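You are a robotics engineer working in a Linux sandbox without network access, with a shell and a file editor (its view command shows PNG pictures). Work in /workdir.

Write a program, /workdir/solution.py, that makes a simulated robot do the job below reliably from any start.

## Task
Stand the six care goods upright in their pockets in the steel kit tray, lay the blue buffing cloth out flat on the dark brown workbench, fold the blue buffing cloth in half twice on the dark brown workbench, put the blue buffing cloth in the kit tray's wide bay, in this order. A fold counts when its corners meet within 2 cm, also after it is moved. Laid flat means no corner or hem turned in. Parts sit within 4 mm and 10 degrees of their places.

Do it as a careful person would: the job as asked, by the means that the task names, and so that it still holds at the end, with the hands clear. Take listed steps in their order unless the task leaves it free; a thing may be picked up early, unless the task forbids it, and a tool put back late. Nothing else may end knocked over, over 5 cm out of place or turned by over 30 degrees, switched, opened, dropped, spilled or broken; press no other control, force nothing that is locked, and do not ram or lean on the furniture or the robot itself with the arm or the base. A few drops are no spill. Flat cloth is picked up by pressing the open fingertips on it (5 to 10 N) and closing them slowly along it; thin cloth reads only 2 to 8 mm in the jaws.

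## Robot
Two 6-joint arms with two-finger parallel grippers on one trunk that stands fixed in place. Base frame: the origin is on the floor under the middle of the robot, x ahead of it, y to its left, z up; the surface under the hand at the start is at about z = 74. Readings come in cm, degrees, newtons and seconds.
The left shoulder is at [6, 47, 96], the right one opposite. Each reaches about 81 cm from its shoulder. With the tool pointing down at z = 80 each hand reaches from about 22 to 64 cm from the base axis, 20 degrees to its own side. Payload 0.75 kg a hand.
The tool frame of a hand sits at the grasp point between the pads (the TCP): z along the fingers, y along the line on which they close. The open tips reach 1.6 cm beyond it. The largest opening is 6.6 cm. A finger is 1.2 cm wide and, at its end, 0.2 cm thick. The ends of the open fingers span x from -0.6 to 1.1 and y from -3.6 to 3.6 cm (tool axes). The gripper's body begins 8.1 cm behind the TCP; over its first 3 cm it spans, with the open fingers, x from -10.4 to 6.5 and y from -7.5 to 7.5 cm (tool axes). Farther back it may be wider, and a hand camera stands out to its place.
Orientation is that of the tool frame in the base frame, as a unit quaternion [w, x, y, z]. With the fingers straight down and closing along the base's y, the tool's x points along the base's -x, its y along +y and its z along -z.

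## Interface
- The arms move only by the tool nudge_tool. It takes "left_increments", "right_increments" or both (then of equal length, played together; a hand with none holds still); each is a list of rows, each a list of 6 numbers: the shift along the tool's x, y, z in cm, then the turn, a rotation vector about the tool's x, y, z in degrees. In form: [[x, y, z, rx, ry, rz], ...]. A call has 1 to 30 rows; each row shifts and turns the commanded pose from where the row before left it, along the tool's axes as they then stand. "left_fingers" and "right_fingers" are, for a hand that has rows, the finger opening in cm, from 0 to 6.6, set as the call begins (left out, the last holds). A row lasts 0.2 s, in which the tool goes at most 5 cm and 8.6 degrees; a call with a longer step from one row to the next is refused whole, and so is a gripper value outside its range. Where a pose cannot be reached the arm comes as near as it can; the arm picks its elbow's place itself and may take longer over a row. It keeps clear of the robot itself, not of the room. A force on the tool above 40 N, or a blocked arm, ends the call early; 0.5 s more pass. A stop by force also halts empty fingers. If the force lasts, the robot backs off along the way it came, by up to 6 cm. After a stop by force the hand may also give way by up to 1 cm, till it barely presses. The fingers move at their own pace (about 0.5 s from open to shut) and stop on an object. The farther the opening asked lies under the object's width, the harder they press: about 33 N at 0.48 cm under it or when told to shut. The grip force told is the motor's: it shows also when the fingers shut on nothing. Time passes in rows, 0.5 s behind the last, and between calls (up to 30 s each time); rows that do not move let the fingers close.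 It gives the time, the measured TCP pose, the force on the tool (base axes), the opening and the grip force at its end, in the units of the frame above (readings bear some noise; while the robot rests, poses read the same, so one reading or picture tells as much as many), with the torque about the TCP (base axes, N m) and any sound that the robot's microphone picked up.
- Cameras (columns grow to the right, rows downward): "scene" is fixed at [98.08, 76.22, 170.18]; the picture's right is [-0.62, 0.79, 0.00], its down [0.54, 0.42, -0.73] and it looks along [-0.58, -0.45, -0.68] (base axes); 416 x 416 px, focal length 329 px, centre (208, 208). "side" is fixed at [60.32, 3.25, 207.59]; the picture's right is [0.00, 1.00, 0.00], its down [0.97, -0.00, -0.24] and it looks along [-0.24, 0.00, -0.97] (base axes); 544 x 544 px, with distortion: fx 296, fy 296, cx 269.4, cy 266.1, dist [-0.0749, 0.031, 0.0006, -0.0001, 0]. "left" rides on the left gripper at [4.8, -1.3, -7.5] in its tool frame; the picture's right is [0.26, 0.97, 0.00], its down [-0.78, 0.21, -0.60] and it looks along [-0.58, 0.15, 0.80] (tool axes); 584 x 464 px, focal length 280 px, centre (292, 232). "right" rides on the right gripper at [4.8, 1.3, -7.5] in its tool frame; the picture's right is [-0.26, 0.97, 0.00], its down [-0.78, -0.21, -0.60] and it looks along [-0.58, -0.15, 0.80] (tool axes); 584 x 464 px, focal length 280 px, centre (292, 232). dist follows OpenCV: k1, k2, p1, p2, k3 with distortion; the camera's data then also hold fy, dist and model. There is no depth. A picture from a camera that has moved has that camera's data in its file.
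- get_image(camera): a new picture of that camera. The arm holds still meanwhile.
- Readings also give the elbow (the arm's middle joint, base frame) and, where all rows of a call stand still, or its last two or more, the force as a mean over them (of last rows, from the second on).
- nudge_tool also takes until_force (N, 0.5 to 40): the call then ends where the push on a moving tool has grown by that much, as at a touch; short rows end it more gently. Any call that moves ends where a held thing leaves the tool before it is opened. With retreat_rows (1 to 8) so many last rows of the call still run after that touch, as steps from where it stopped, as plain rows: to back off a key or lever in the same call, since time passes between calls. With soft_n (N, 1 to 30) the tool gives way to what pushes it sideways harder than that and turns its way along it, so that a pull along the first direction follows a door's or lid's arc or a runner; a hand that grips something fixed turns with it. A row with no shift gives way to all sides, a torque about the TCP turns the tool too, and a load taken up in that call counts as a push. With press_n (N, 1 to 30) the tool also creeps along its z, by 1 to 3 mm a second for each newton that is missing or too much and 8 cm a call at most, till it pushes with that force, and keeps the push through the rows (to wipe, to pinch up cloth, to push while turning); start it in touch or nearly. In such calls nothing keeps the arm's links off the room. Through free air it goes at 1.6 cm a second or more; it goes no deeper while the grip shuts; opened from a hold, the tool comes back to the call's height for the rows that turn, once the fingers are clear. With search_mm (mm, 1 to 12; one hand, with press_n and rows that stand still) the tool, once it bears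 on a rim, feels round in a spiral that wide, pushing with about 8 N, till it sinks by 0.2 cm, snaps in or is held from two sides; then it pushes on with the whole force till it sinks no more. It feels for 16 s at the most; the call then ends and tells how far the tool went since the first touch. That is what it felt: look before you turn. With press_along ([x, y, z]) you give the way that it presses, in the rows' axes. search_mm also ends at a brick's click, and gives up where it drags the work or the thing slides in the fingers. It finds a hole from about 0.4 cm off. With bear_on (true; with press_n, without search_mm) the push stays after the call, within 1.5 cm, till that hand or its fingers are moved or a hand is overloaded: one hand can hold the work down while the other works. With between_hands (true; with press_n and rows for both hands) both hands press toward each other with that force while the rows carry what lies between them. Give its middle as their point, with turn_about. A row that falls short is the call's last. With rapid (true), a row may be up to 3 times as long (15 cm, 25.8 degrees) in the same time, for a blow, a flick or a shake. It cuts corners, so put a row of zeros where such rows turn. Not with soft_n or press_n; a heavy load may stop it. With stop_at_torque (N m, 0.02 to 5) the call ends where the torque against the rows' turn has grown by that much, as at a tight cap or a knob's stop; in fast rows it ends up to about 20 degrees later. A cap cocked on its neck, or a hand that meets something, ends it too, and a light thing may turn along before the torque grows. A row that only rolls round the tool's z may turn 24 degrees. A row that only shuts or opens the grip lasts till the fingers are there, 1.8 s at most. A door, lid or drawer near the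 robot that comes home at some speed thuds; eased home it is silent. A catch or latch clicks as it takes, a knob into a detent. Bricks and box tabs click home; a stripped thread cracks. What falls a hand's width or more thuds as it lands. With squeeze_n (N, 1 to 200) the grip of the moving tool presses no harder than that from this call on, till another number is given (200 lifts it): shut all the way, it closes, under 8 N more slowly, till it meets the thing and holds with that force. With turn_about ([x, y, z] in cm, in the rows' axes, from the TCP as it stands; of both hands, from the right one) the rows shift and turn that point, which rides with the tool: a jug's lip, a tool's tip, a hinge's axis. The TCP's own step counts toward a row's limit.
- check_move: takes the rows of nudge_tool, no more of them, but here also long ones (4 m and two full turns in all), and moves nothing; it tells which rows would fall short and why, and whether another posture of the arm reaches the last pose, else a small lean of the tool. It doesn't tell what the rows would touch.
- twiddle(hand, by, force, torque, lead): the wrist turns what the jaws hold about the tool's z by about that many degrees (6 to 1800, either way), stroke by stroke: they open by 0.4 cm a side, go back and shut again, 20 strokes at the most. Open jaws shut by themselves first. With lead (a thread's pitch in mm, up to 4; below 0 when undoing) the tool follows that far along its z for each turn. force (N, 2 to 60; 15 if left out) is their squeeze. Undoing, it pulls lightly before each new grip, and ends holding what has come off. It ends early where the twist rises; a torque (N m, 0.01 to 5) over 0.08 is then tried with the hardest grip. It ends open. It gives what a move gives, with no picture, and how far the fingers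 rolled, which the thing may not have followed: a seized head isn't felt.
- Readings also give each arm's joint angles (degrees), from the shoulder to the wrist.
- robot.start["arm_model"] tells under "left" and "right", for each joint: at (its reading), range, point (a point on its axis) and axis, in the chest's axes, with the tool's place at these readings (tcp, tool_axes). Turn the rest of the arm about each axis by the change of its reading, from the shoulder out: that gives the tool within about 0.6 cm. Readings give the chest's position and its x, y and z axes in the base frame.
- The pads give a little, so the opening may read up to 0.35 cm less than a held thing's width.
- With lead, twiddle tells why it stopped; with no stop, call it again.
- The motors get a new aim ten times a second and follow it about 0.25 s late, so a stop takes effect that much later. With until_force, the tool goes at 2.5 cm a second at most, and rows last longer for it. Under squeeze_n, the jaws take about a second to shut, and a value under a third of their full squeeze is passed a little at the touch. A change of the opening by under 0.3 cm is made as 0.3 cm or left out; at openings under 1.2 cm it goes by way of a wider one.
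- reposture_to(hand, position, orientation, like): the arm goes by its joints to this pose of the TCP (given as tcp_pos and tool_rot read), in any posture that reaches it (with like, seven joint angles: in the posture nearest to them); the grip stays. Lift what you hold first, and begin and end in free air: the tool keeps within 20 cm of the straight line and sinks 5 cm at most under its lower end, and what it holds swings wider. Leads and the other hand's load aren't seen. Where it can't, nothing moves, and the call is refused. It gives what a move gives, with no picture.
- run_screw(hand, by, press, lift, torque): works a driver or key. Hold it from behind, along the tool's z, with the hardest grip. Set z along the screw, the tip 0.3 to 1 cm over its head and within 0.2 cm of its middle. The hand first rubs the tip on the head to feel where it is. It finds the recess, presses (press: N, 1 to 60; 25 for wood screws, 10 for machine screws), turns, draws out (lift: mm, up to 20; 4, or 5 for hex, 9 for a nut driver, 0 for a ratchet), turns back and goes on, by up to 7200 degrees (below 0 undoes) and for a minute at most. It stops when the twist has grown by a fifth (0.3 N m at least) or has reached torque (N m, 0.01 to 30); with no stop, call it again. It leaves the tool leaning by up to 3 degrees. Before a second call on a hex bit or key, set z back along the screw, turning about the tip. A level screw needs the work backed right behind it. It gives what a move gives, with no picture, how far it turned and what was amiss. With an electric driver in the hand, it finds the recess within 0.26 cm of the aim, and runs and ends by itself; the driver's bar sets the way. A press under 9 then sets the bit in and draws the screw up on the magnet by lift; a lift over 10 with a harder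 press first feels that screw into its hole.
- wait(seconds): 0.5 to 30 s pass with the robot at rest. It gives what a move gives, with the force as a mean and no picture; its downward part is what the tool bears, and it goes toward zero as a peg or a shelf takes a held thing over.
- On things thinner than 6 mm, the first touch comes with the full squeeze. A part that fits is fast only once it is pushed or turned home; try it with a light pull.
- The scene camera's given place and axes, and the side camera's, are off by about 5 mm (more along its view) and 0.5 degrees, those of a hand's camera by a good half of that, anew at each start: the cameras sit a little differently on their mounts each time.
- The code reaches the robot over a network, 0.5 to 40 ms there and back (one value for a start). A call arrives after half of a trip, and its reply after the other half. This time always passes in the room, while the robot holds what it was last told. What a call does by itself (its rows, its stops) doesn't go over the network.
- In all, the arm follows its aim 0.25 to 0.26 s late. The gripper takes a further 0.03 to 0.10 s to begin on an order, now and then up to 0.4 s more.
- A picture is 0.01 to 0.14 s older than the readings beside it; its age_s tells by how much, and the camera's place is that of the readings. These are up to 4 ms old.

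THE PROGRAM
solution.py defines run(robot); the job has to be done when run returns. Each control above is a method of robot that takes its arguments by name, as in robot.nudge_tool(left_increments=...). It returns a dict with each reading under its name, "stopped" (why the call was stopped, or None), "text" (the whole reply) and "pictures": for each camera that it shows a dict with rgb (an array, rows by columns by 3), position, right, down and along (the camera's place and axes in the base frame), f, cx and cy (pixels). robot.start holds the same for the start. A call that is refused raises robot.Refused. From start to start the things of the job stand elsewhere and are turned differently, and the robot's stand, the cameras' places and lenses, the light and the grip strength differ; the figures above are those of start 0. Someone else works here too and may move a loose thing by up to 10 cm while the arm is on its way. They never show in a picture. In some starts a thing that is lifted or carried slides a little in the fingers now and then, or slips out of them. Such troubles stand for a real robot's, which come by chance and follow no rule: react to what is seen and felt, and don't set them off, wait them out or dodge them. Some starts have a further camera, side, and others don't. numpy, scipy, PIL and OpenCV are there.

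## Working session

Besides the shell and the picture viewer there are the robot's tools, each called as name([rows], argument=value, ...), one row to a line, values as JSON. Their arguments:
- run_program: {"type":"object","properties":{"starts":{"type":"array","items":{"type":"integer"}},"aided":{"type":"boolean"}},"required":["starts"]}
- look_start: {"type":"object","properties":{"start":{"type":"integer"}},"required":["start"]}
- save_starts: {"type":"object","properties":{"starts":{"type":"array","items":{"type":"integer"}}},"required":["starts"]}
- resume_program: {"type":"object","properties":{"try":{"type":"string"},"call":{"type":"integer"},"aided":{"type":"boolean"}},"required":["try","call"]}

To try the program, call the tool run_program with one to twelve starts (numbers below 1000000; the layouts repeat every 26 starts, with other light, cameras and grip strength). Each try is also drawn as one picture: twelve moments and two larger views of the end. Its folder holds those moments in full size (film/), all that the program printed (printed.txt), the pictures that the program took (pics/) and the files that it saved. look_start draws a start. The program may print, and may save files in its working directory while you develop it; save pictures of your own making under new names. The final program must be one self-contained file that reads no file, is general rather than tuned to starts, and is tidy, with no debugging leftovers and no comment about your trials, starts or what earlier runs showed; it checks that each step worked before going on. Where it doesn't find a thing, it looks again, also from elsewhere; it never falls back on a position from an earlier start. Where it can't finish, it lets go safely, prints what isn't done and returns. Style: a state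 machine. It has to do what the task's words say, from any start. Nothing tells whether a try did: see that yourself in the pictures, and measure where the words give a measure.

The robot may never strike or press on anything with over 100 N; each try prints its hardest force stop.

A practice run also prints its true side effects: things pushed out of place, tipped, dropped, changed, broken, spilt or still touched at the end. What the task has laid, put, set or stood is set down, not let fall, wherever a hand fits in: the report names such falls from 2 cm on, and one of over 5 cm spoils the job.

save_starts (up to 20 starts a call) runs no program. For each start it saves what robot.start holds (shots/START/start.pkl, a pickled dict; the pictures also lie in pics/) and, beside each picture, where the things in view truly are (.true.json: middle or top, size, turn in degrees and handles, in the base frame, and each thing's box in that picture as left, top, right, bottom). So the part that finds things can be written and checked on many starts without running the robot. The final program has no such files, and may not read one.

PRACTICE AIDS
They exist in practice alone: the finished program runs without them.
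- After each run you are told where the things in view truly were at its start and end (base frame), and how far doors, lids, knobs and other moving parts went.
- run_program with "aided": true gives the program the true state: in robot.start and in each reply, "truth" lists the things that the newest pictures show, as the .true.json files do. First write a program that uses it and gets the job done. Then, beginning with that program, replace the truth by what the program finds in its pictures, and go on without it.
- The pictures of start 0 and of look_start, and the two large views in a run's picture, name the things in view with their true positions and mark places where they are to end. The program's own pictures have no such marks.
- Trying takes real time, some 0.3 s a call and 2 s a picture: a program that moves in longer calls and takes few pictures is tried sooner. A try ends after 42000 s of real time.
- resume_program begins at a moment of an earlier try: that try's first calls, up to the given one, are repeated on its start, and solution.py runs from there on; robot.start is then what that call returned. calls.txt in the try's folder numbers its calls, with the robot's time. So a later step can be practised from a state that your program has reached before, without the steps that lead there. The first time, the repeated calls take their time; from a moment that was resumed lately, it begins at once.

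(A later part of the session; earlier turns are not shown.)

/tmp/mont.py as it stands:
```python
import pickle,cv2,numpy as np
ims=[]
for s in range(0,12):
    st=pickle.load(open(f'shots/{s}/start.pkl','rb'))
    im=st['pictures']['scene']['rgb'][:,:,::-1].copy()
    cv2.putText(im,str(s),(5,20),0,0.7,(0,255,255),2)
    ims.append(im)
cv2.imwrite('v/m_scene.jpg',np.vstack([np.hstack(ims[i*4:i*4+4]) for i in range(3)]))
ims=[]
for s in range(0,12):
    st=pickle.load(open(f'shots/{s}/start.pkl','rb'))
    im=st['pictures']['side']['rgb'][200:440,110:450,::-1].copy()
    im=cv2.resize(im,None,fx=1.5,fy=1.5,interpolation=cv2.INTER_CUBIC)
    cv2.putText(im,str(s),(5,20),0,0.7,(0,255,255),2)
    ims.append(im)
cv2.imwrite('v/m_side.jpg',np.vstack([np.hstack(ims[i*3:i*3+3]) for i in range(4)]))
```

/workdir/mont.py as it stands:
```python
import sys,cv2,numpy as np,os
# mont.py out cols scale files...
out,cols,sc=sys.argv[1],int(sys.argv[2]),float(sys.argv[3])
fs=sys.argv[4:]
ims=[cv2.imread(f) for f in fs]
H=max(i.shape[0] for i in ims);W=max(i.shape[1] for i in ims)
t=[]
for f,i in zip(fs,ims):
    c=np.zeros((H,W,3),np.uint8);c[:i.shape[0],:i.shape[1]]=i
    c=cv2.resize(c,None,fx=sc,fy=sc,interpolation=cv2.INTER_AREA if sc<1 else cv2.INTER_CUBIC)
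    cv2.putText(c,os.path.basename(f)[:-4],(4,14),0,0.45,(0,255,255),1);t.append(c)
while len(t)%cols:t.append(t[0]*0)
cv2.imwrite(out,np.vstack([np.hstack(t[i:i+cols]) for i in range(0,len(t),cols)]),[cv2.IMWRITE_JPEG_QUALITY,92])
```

```bash
cd /workdir && d=$(ls -d runs/* | tail -1); echo $d; grep -E 'TRIAL|STOP|Trace|Error|Trouble|strip|closing' $d/out.txt | sed 's/ sides.*//'| cut -c1-170;  python3 mont.py v/a.jpg 4 0.6 $(ls $d/pics/*_{left,right}.png | sort -t/ -k4 -V)
```

```text
runs/029_start1
[349 449s] strip open 0.51 top 75.6 [[46.6, -23.5, 74.1], [46.0, -23.6, 74.1], [43.5, 15.9, 74.6], [44.1, 15.7, 74.5]]
[356 457s]   closing ('right', [43.5, -19.1, 74.4], [4.1, 1.5, 5.6], 0.41, 13.2) ('left', [41.7, 11.5, 74.7], [4.1, -0.4, 6.3], 0.35, 33.4)
[358 460s] TRIAL 3.0 1.0 8 6 R 0.25/8 [84.7 82.3] L 0.24/33 [83.3 81.3]
[364 463s] strip open 0.5 top 75.9 [[46.6, -23.1, 74.2], [45.7, -23.4, 74.3], [42.1, 15.8, 74.8], [43.6, 15.7, 74.5]]
[371 471s]   closing ('right', [43.1, -18.6, 74.4], [3.5, 3.2, 4.9], 0.2, 33.2) ('left', [40.4, 11.4, 74.3], [4.0, -2.5, 2.5], 0.2, 12.7)
[373 473s] TRIAL 3.0 1.0 8 15 R 0.20/33 [84.  83.4] L 0.20/12 [84.3 74.9]
[379 476s] strip open 0.51 top 76.2 [[46.0, -22.3, 74.6], [45.1, -23.5, 74.6], [43.1, 14.5, 74.8], [41.9, 16.4, 74.2]]
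[385 483s]   closing ('right', [41.6, -18.6, 74.2], [3.0, 1.5, 4.4], 0.28, 9.4) ('left', [39.3, 11.1, 74.2], [2.9, -1.1, 3.3], 0.31, 10.5)
[387 485s] TRIAL 4.0 1.0 8 6 R 0.28/9 [83.6 82.5] L 0.31/11 [83.5 81.9]
[393 489s] strip open 0.51 top 76.3 [[45.9, -22.2, 74.6], [44.4, -23.6, 74.7], [42.7, 13.7, 74.8], [42.3, 15.8, 74.4]]
[399 496s]   closing ('right', [42.5, -18.5, 74.7], [5.0, 1.9, 7.2], 0.29, 32.8) ('left', [40.3, 10.6, 74.4], [4.9, -2.1, 4.6], 0.31, 9.5)
[401 498s] TRIAL 3.0 1.0 8 30 R 0.29/33 [81.5 81.9] L 0.28/9 [82.9 83.1]
[407 502s] strip open 0.51 top 76.0 [[45.4, -22.3, 74.4], [44.1, -23.7, 74.7], [42.4, 14.5, 74.7], [42.1, 15.9, 74.2]]
[412 507s]   closing ('right', [41.8, -18.5, 74.2], [4.4, 2.3, 3.3], 0.34, 8.6) ('left', [39.8, 10.8, 74.3], [3.1, -1.3, 3.9], 0.29, 5.6)
[414 510s] TRIAL 3.0 1.0 8 10 R 0.34/9 [83.  83.8] L 0.28/5 [85. 81.]
[420 513s] strip open 0.51 top 76.1 [[45.7, -22.2, 74.4], [44.1, -24.1, 74.7], [42.6, 14.4, 74.1], [42.3, 16.0, 74.1]]
```

View /workdir/v/a.jpg

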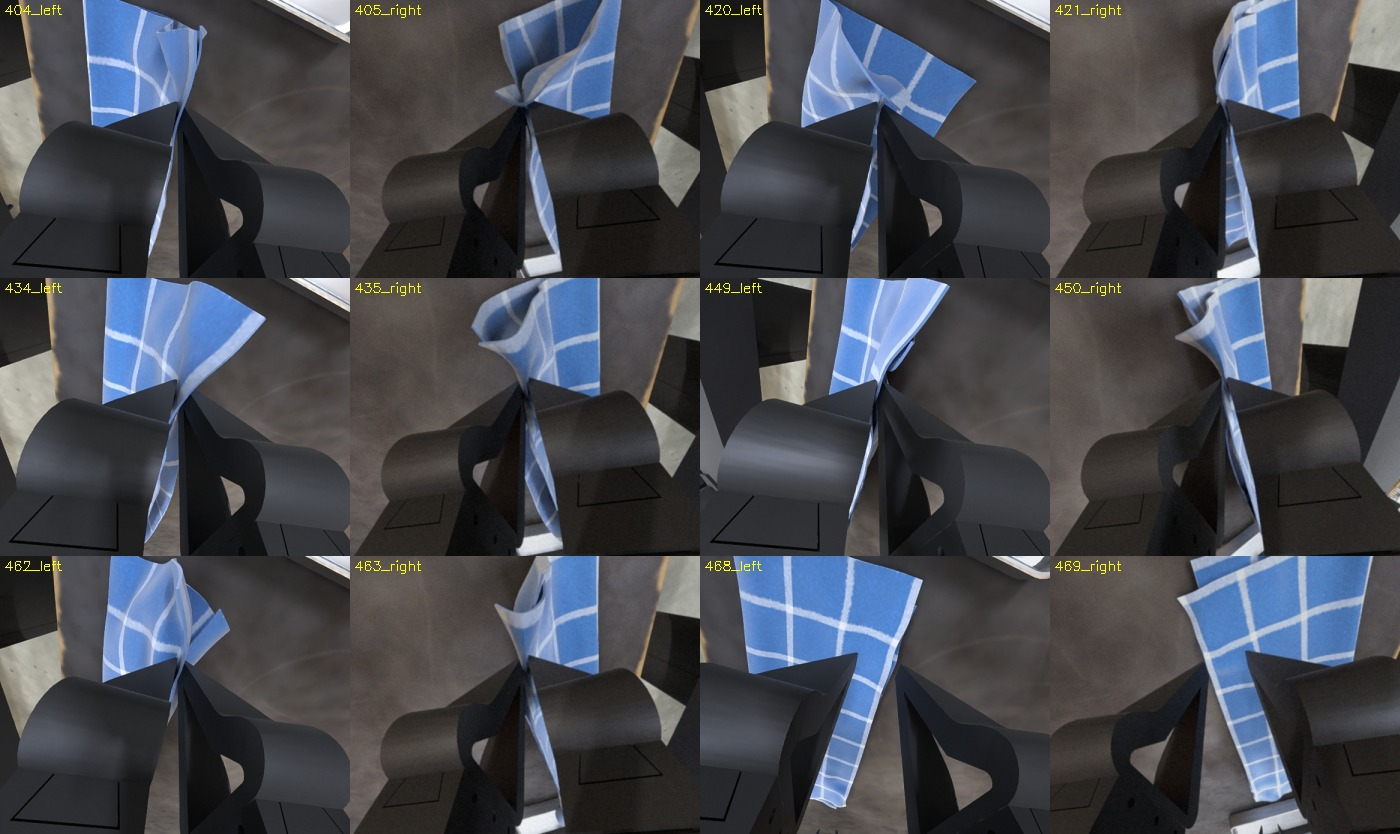

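```bash
cd /workdir && ls && wc -l src/*.py exp/*.py
```

```text
an.py
bak
ck
exp
fit1.pkl
fit1.py
fit2.pkl
fit2.py
fit3.py
fit4.py
lay.py
mk.sh
mkstate.py
mont.py
pdiag.py
pics
plan_test.py
runs
shots
show.sh
sidecrop.py
sm.sh
solution.py
src
start0
t.py
t1.py
v
variants.txt
   175 src/a_base.py
   192 src/b_cam.py
   367 src/c_arm.py
   289 src/d_tray.py
    36 src/dev.py
    84 src/dev2.py
   224 src/e_goods.py
   315 src/f_plan.py
   382 src/h_job.py
    19 exp/c1.py
    10 exp/c2.py
    25 exp/c3.py
    50 exp/c4.py
    24 exp/c5.py
   178 exp/cx.py
    31 exp/e2.py
    29 exp/e3.py
    34 exp/e4.py
    22 exp/e5.py
    49 exp/e6.py
     1 exp/g1.py
  2536 total
```

```bash
cd /workdir && cat src/a_base.py src/b_cam.py
```

```text
import collections
import copy
import functools
import itertools

import cv2
import numpy as np
from scipy import ndimage, optimize, spatial
from scipy.spatial.transform import Rotation

UP = np.array([0.0, 0.0, 1.0])
BENCH = 74.0
TIP = 1.6
OPEN = 6.6


# ---------------------------------------------------------------- geometry

def vec(*values):
    return np.array(values, float)


def unit(v):
    v = np.asarray(v, float)
    return v / max(np.linalg.norm(v), 1e-9)


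def norm(v):
    return float(np.linalg.norm(v))


def wrap(angle, period=360.0):
    return (angle + period / 2) % period - period / 2


def heading(v):
    return float(np.degrees(np.arctan2(v[1], v[0])))


def direction(angle):
    return vec(np.cos(np.radians(angle)), np.sin(np.radians(angle)), 0.0)


def turn(rotvec):
    """Rotation matrix of a rotation vector in degrees."""
    return cv2.Rodrigues(np.radians(np.asarray(rotvec, float)).reshape(3, 1))[0]


def turn_of(matrix):
    """Rotation vector in degrees of a rotation matrix."""
    return Rotation.from_matrix(matrix).as_rotvec(degrees=True)


def about_z(angle):
    return turn([0.0, 0.0, angle])


def from_quaternion(q):
    return Rotation.from_quat([q[1], q[2], q[3], q[0]]).as_matrix()


def to_quaternion(matrix):
    x, y, z, w = Rotation.from_matrix(matrix).as_quat()
    return [float(w), float(x), float(y), float(z)]


def pointing_down(yaw, lean=0.0, lean_to=None):
    """Tool axes with the camera facing `yaw`, the fingers leaning by `lean` toward heading `lean_to`."""
    toward = direction(yaw if lean_to is None else lean_to)
    return turn(lean * np.cross(toward, UP)) @ about_z(yaw) @ np.diag([-1.0, 1.0, -1.0])


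class Pose:
    """A rigid frame: position p and axes R (columns)."""

    def __init__(self, p, R):
        self.p = np.array(p, float)
        self.R = np.array(R, float)

    def __matmul__(self, other):
        return Pose(self.p + self.R @ other.p, self.R @ other.R)

    def inverse(self):
        return Pose(-self.R.T @ self.p, self.R.T)

    def apply(self, points):
        return np.asarray(points, float) @ self.R.T + self.p

    def local(self, points):
        return (np.asarray(points, float) - self.p) @ self.R

    def shifted(self, shift):
        return Pose(self.p + shift, self.R)

    def moved(self, twist):
        """Shifted by twist[:3] and turned about its origin by twist[3:], in the base's axes."""
        return Pose(self.p + twist[:3], turn(twist[3:]) @ self.R)

    def twist_to(self, other):
        return np.concatenate([other.p - self.p, turn_of(other.R @ self.R.T)])

    def toward(self, other, share):
        return self.moved(share * self.twist_to(other))


class Kinematics:
    """One arm's six joints, from the model that the robot gives."""

    def __init__(self, model, chest):
        used = [i for i, axis in enumerate(model["axis"]) if norm(axis) > 0.5]
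        self.used = used
        self.at = np.array(model["at"])[used]
        self.limits = np.array(model["range"])[used]
        self.points = chest.apply(np.array(model["point"])[used])
        self.axes = np.array([unit(chest.R @ model["axis"][i]) for i in used])
        tool_axes = Rotation.from_matrix(np.array(model["tool_axes"]).T).as_matrix()
        self.tool = chest @ Pose(model["tcp"], tool_axes)
        self.shoulder = self.points[1]
        wrist = self.points[4] + self.axes[4] * ((self.points[5] - self.points[4]) @ self.axes[4])
        self.wrist = self.tool.local(wrist)
        self.upper, self.fore = self.points[2] - self.shoulder, wrist - self.points[2]

    def chain(self, q):
        """The tool's pose and each joint's point and axis at joint angles q."""
        R, p = np.eye(3), np.zeros(3)
        points, axes = np.empty((6, 3)), np.empty((6, 3))
        for i in range(6):
            points[i], axes[i] = R @ self.points[i] + p, R @ self.axes[i]
            step = turn(axes[i] * (q[i] - self.at[i]))
            R, p = step @ R, step @ (p - points[i]) + points[i]
        return Pose(p, R) @ self.tool, points, axes

    def forward(self, q):
        return self.chain(q)[0]

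    def jacobian(self, q):
        """The tool's pose, and its shift (cm) and turn (degrees) for a degree of each joint."""
        tool, points, axes = self.chain(q)
        return tool, np.vstack([np.radians(np.cross(axes, tool.p - points)).T, axes.T])

    def inverse(self, pose, seed):
        """Joint angles near `seed` that reach `pose`, or None."""
        q = np.array(seed, float)
        for _ in range(40):
            tool, jacobian = self.jacobian(q)
            miss = tool.twist_to(pose)
            if np.abs(miss).max() < 0.002:
                return q
            step = np.linalg.solve(jacobian.T @ jacobian + 1e-5 * np.eye(6), jacobian.T @ miss)
            q += step * min(1.0, 25.0 / np.abs(step).max())
        return None

    def solve(self, pose, seed):
        """Joint angles for `pose` with the elbow up and the wrist bent down, the roll nearest to the seed's."""
        reach = pose.apply(self.wrist) - self.shoulder
        upper, fore = norm(self.upper), norm(self.fore)
        if not 12 < norm(reach) < upper + fore - 0.05:
            return None
        climb = lambda v: np.degrees(np.arctan2(v[2], v[:2] @ unit(self.fore[:2])))
        rise = np.degrees(np.arctan2(reach[2], norm(reach[:2])))
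        at_shoulder = np.degrees(np.arccos((upper ** 2 + reach @ reach - fore ** 2) / (2 * upper * norm(reach))))
        bend = np.degrees(np.arccos((reach @ reach - upper ** 2 - fore ** 2) / (2 * upper * fore)))
        q = self.at + vec(wrap(heading(reach) - heading(self.fore)) * np.sign(self.axes[0][2]),
                          climb(self.upper) - rise - at_shoulder,
                          bend - climb(self.upper) + climb(self.fore), 0, 0, 0)
        q[3] = 0.0
        _, _, axes = self.chain(q)
        forward = axes[3] * np.sign(axes[3] @ reach)
        under = np.cross(axes[2], forward)
        fingers = pose.R[:, 2]
        q[3] = np.degrees(np.arctan2(fingers @ np.cross(axes[3], under), fingers @ under))
        q[4] = np.degrees(np.arccos(np.clip(fingers @ forward, -1, 1)))
        tool, _, axes = self.chain(q)
        q[5] = seed[5] + wrap(q[5] + turn_of(pose.R @ tool.R.T) @ axes[5] - seed[5])
        return self.inverse(pose, q)


# ---------------------------------------------------------------- pictures

# Ranges of log(red / green), log(blue / green) and log brightness, each relative to the bench.
COLOURS = {"bench": ((-0.09, 0.09), (-0.09, 0.08), (-0.7, 0.55)),
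           "red": ((0.55, 9), (-0.4, 0.3), (-9, 9)),
           "yellow": ((0.0, 0.45), (-9, -0.6), (-9, 9)),
           "green": ((-9, -0.27), (-0.8, -0.12), (-9, 9)),
           "pink": ((0.18, 0.55), (0.06, 0.4), (-9, 9)),
           "orange": ((0.31, 0.62), (-0.7, -0.22), (-9, 9)),
           "wood": ((0.08, 0.34), (-0.62, -0.22), (-9, 9)),
           "cream": ((-0.11, 0.1), (-0.32, -0.07), (0.3, 9)),
           "white": ((-0.18, 0.1), (-0.07, 0.16), (0.15, 9)),
           "blue": ((-9, -0.15), (0.14, 9), (-9, 9))}


class View:
    """A picture with its camera's pose (x right, y down, z along) and lens."""

    def __init__(self, picture):
        self.rgb = np.ascontiguousarray(picture["rgb"][:, :, :3], np.uint8)
        axes = np.column_stack([picture["right"], picture["down"], picture["along"]])
        self.pose = Pose(picture["position"], Rotation.from_matrix(axes).as_matrix())
        self.focal = vec(picture["f"], picture.get("fy", picture["f"]))
        self.centre = vec(picture["cx"], picture["cy"]) - 0.5
        self.dist = np.array(picture["dist"], float) if "dist" in picture else None
        self.size = vec(self.rgb.shape[1], self.rgb.shape[0])
        self.hidden = np.zeros(self.rgb.shape[:2], np.uint8)
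        self.smooth = cv2.GaussianBlur(self.rgb.astype(np.float32), (0, 0), 0.7) + 8
        self.shade = np.log(self.smooth.mean(2))
        red, green, blue = cv2.split(np.log(self.smooth))
        self.tint = np.dstack([red - green, blue - green, self.shade])
        clipped = 0.3 * np.clip((self.smooth - 245) / 12, 0, 1) * (self.smooth.min(2, keepdims=True) < 220)
        self.tint_bounds = [self.tint - np.dstack([clipped[..., 1], clipped[..., 1], 0 * self.shade]),
                            self.tint + np.dstack([clipped[..., 0], clipped[..., 2], 0 * self.shade])]
        self.bench_tint = vec(0.06, -0.02, 4.15)
        self.likenesses = {}
        self.blockers = []

    def likeness(self, colour):
        """How much each pixel looks like a colour, from 0 to 1."""
        if colour not in self.likenesses:
            low, high = (np.array(COLOURS[colour]).T + self.bench_tint).astype(np.float32)
            least, most = self.tint_bounds
            inside = np.minimum(most - low, high - least) / np.float32((0.08, 0.08, 0.3))
            self.likenesses[colour] = np.clip(inside.min(2) + 0.5, 0, 1)
        return self.likenesses[colour]

    def measure_bench(self):
        """The bench's tint in this picture, or None if little of it shows."""
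        pixels = self.project(Chart((30, -25), (58, 25), 1.0).points(BENCH))
        tints = sample(self.tint, pixels)[self.shows(pixels)]
        tints = tints[(np.abs(tints - vec(0.06, -0.02, 4.15)) < (0.17, 0.17, 0.7)).all(1)]
        return np.median(tints, axis=0) if len(tints) > 200 else None

    def pixels(self, local):
        """Pixels of points given in the camera's frame."""
        flat = local[..., :2] / np.maximum(local[..., 2:], 0.2)
        if self.dist is not None:
            k1, k2, p1, p2, k3 = self.dist
            flat = np.clip(flat, -1.5, 1.5)
            x, y = flat[..., 0], flat[..., 1]
            r2 = x * x + y * y
            gain = 1 + r2 * (k1 + r2 * (k2 + r2 * k3))
            flat = np.stack([x * gain + 2 * p1 * x * y + p2 * (r2 + 2 * x * x),
                             y * gain + 2 * p2 * x * y + p1 * (r2 + 2 * y * y)], -1)
        return np.clip(flat * self.focal + self.centre, -2e4, 2e4)

    def project(self, points):
        return self.pixels(self.pose.local(points))

    def rays(self, pixels):
        flat = (np.asarray(pixels, float).reshape(-1, 2) - self.centre) / self.focal
        if self.dist is not None:
            flat = cv2.undistortPoints(flat[:, None], np.eye(3), self.dist)[:, 0]
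        return np.column_stack([flat, np.ones(len(flat))]) @ self.pose.R.T

    def on_level(self, pixels, z):
        """Where the pixels' rays meet the level plane at height z."""
        rays = self.rays(pixels)
        return self.pose.p + rays * ((z - self.pose.p[2]) / np.minimum(rays[:, 2], -1e-3))[:, None]

    def frames(self, pixels, margin=2):
        return ((pixels >= margin) & (pixels <= self.size - 1 - margin)).all(-1)

    def shows(self, pixels, margin=2):
        """Which pixels lie in the picture and behind nothing that is known to be in the way."""
        index = np.clip(np.round(pixels), 0, self.size - 1).astype(int)
        return self.frames(pixels, margin) & (self.hidden[index[..., 1], index[..., 0]] == 0)

    def outline(self, points, grow=0):
        """Mask of the convex hull of the points."""
        mask = np.zeros(self.rgb.shape[:2], np.uint8)
        local = self.pose.local(points)
        if (local[:, 2] > 0.2).any():
            hull = cv2.convexHull(np.round(self.pixels(local)).astype(np.int32))
            cv2.fillConvexPoly(mask, hull, 1)
            if grow:
                cv2.polylines(mask, [hull], True, 1, 2 * grow)
        return mask

    def hide(self, points, grow=3):
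        """Note a convex body that stands in the way."""
        self.hidden = self.hidden | self.outline(points, grow)
        self.blockers = self.blockers + [spatial.ConvexHull(points).equations]

    def covered(self, points):
        """Which points lie behind one of the bodies that are known to be in the way."""
        covered = np.zeros(len(points), bool)
        for faces in self.blockers:
            outside = faces[:, :3] @ self.pose.p + faces[:, 3]
            rate = (points - self.pose.p) @ faces[:, :3].T + 1e-9
            enters = np.where(rate < 0, -outside / rate, 0).max(1)
            covered |= enters < np.where(rate > 0, -outside / rate, 1).min(1).clip(None, 1)
        return covered

    def normals(self, points, tangents, outward):
        """Pixels of edge points, and the edges' unit normals in the picture on the side of `outward`."""
        pixels = self.project(points)
        along = self.project(points + 0.05 * tangents) - pixels
        normals = np.column_stack([-along[:, 1], along[:, 0]])
        side = ((self.project(points + 0.05 * outward) - pixels) * normals).sum(1)
        return pixels, normals * (np.sign(side) / (np.linalg.norm(normals, axis=1) + 1e-9))[:, None]


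class Chart:
    """A level raster in some frame: columns along its x, rows along its y."""

    def __init__(self, low, high, cell, frame=None):
        self.low, self.cell = np.array(low, float), cell
        self.frame = frame or Pose(np.zeros(3), np.eye(3))
        self.xy = np.stack(np.meshgrid(np.arange(low[0], high[0], cell), np.arange(low[1], high[1], cell)), -1)
        self.shape = self.xy.shape[:2]

    def points(self, z):
        return self.frame.apply(np.dstack([self.xy, np.full(self.shape, z)]))

    def cells(self, points):
        return (np.asarray(points, float)[..., :2] - self.low) / self.cell

    def places(self, cells):
        return self.low + np.asarray(cells, float) * self.cell

    def polygon(self, points):
        mask = np.zeros(self.shape, np.uint8)
        return cv2.fillPoly(mask, [np.round(self.cells(points) * 16).astype(np.int32)], 1, shift=4)


def sample(image, pixels):
    """Values of an image at an array of pixels, interpolated."""
    pixels = np.asarray(pixels, np.float32)
    grid = pixels.reshape(-1, pixels.shape[-2], 2)
    values = cv2.remap(image, grid, None, cv2.INTER_LINEAR, borderMode=cv2.BORDER_CONSTANT)
    return values.reshape(pixels.shape[:-1] + image.shape[2:])


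def profiles(image, pixels, normals, reach):
    """Values across edges at half-pixel steps, averaged a little along them."""
    steps = np.arange(-reach, reach + 0.01, 0.5)
    across = pixels[:, None] + steps[None, :, None] * normals[:, None]
    along = normals[:, None, ::-1] * vec(1, -1)
    return steps, sum(sample(image, across + k * along) for k in (-1, 0, 1)) / 3


def peaks(steps, strength, least, ample, weights=None):
    """For each row, the offset of its clearest peak near the middle, and whether it has one."""
    inner = strength[:, 1:-1]
    is_peak = (inner >= strength[:, :-2]) & (inner > strength[:, 2:]) & (inner > least)
    score = np.where(is_peak, np.minimum(inner, ample) * np.exp(-0.5 * (steps[1:-1] / steps[-1]) ** 2), 0)
    around = np.clip(score.argmax(1)[:, None] + 1 + np.arange(-3, 4), 0, len(steps) - 1)
    share = np.take_along_axis(np.maximum(strength if weights is None else weights, 0), around, 1) ** 2
    return (share * steps[around]).sum(1) / (share.sum(1) + 1e-12), score.max(1) > 0


def robust_fit(misses, start, sureness, rounds=4):
    """Minimise misses(x), scaled to unit noise, under a prior of zero mean and information `sureness`.

    Returns x, the misses at x and the information that they carry."""
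    x = np.array(start, float)
    for _ in range(rounds):
        miss = misses(x)
        slope = np.column_stack([(misses(x + step) - miss) / 0.01 for step in 0.01 * np.eye(len(x))])
        weighted = slope.T / (1 + miss ** 2)
        information = weighted @ slope
        x -= np.linalg.solve(information + sureness, weighted @ miss + sureness @ x)
    return x, misses(x), information


def spread(*deviations):
    """Information matrix of independent errors."""
    return np.diag(1.0 / np.array(deviations, float) ** 2)
```

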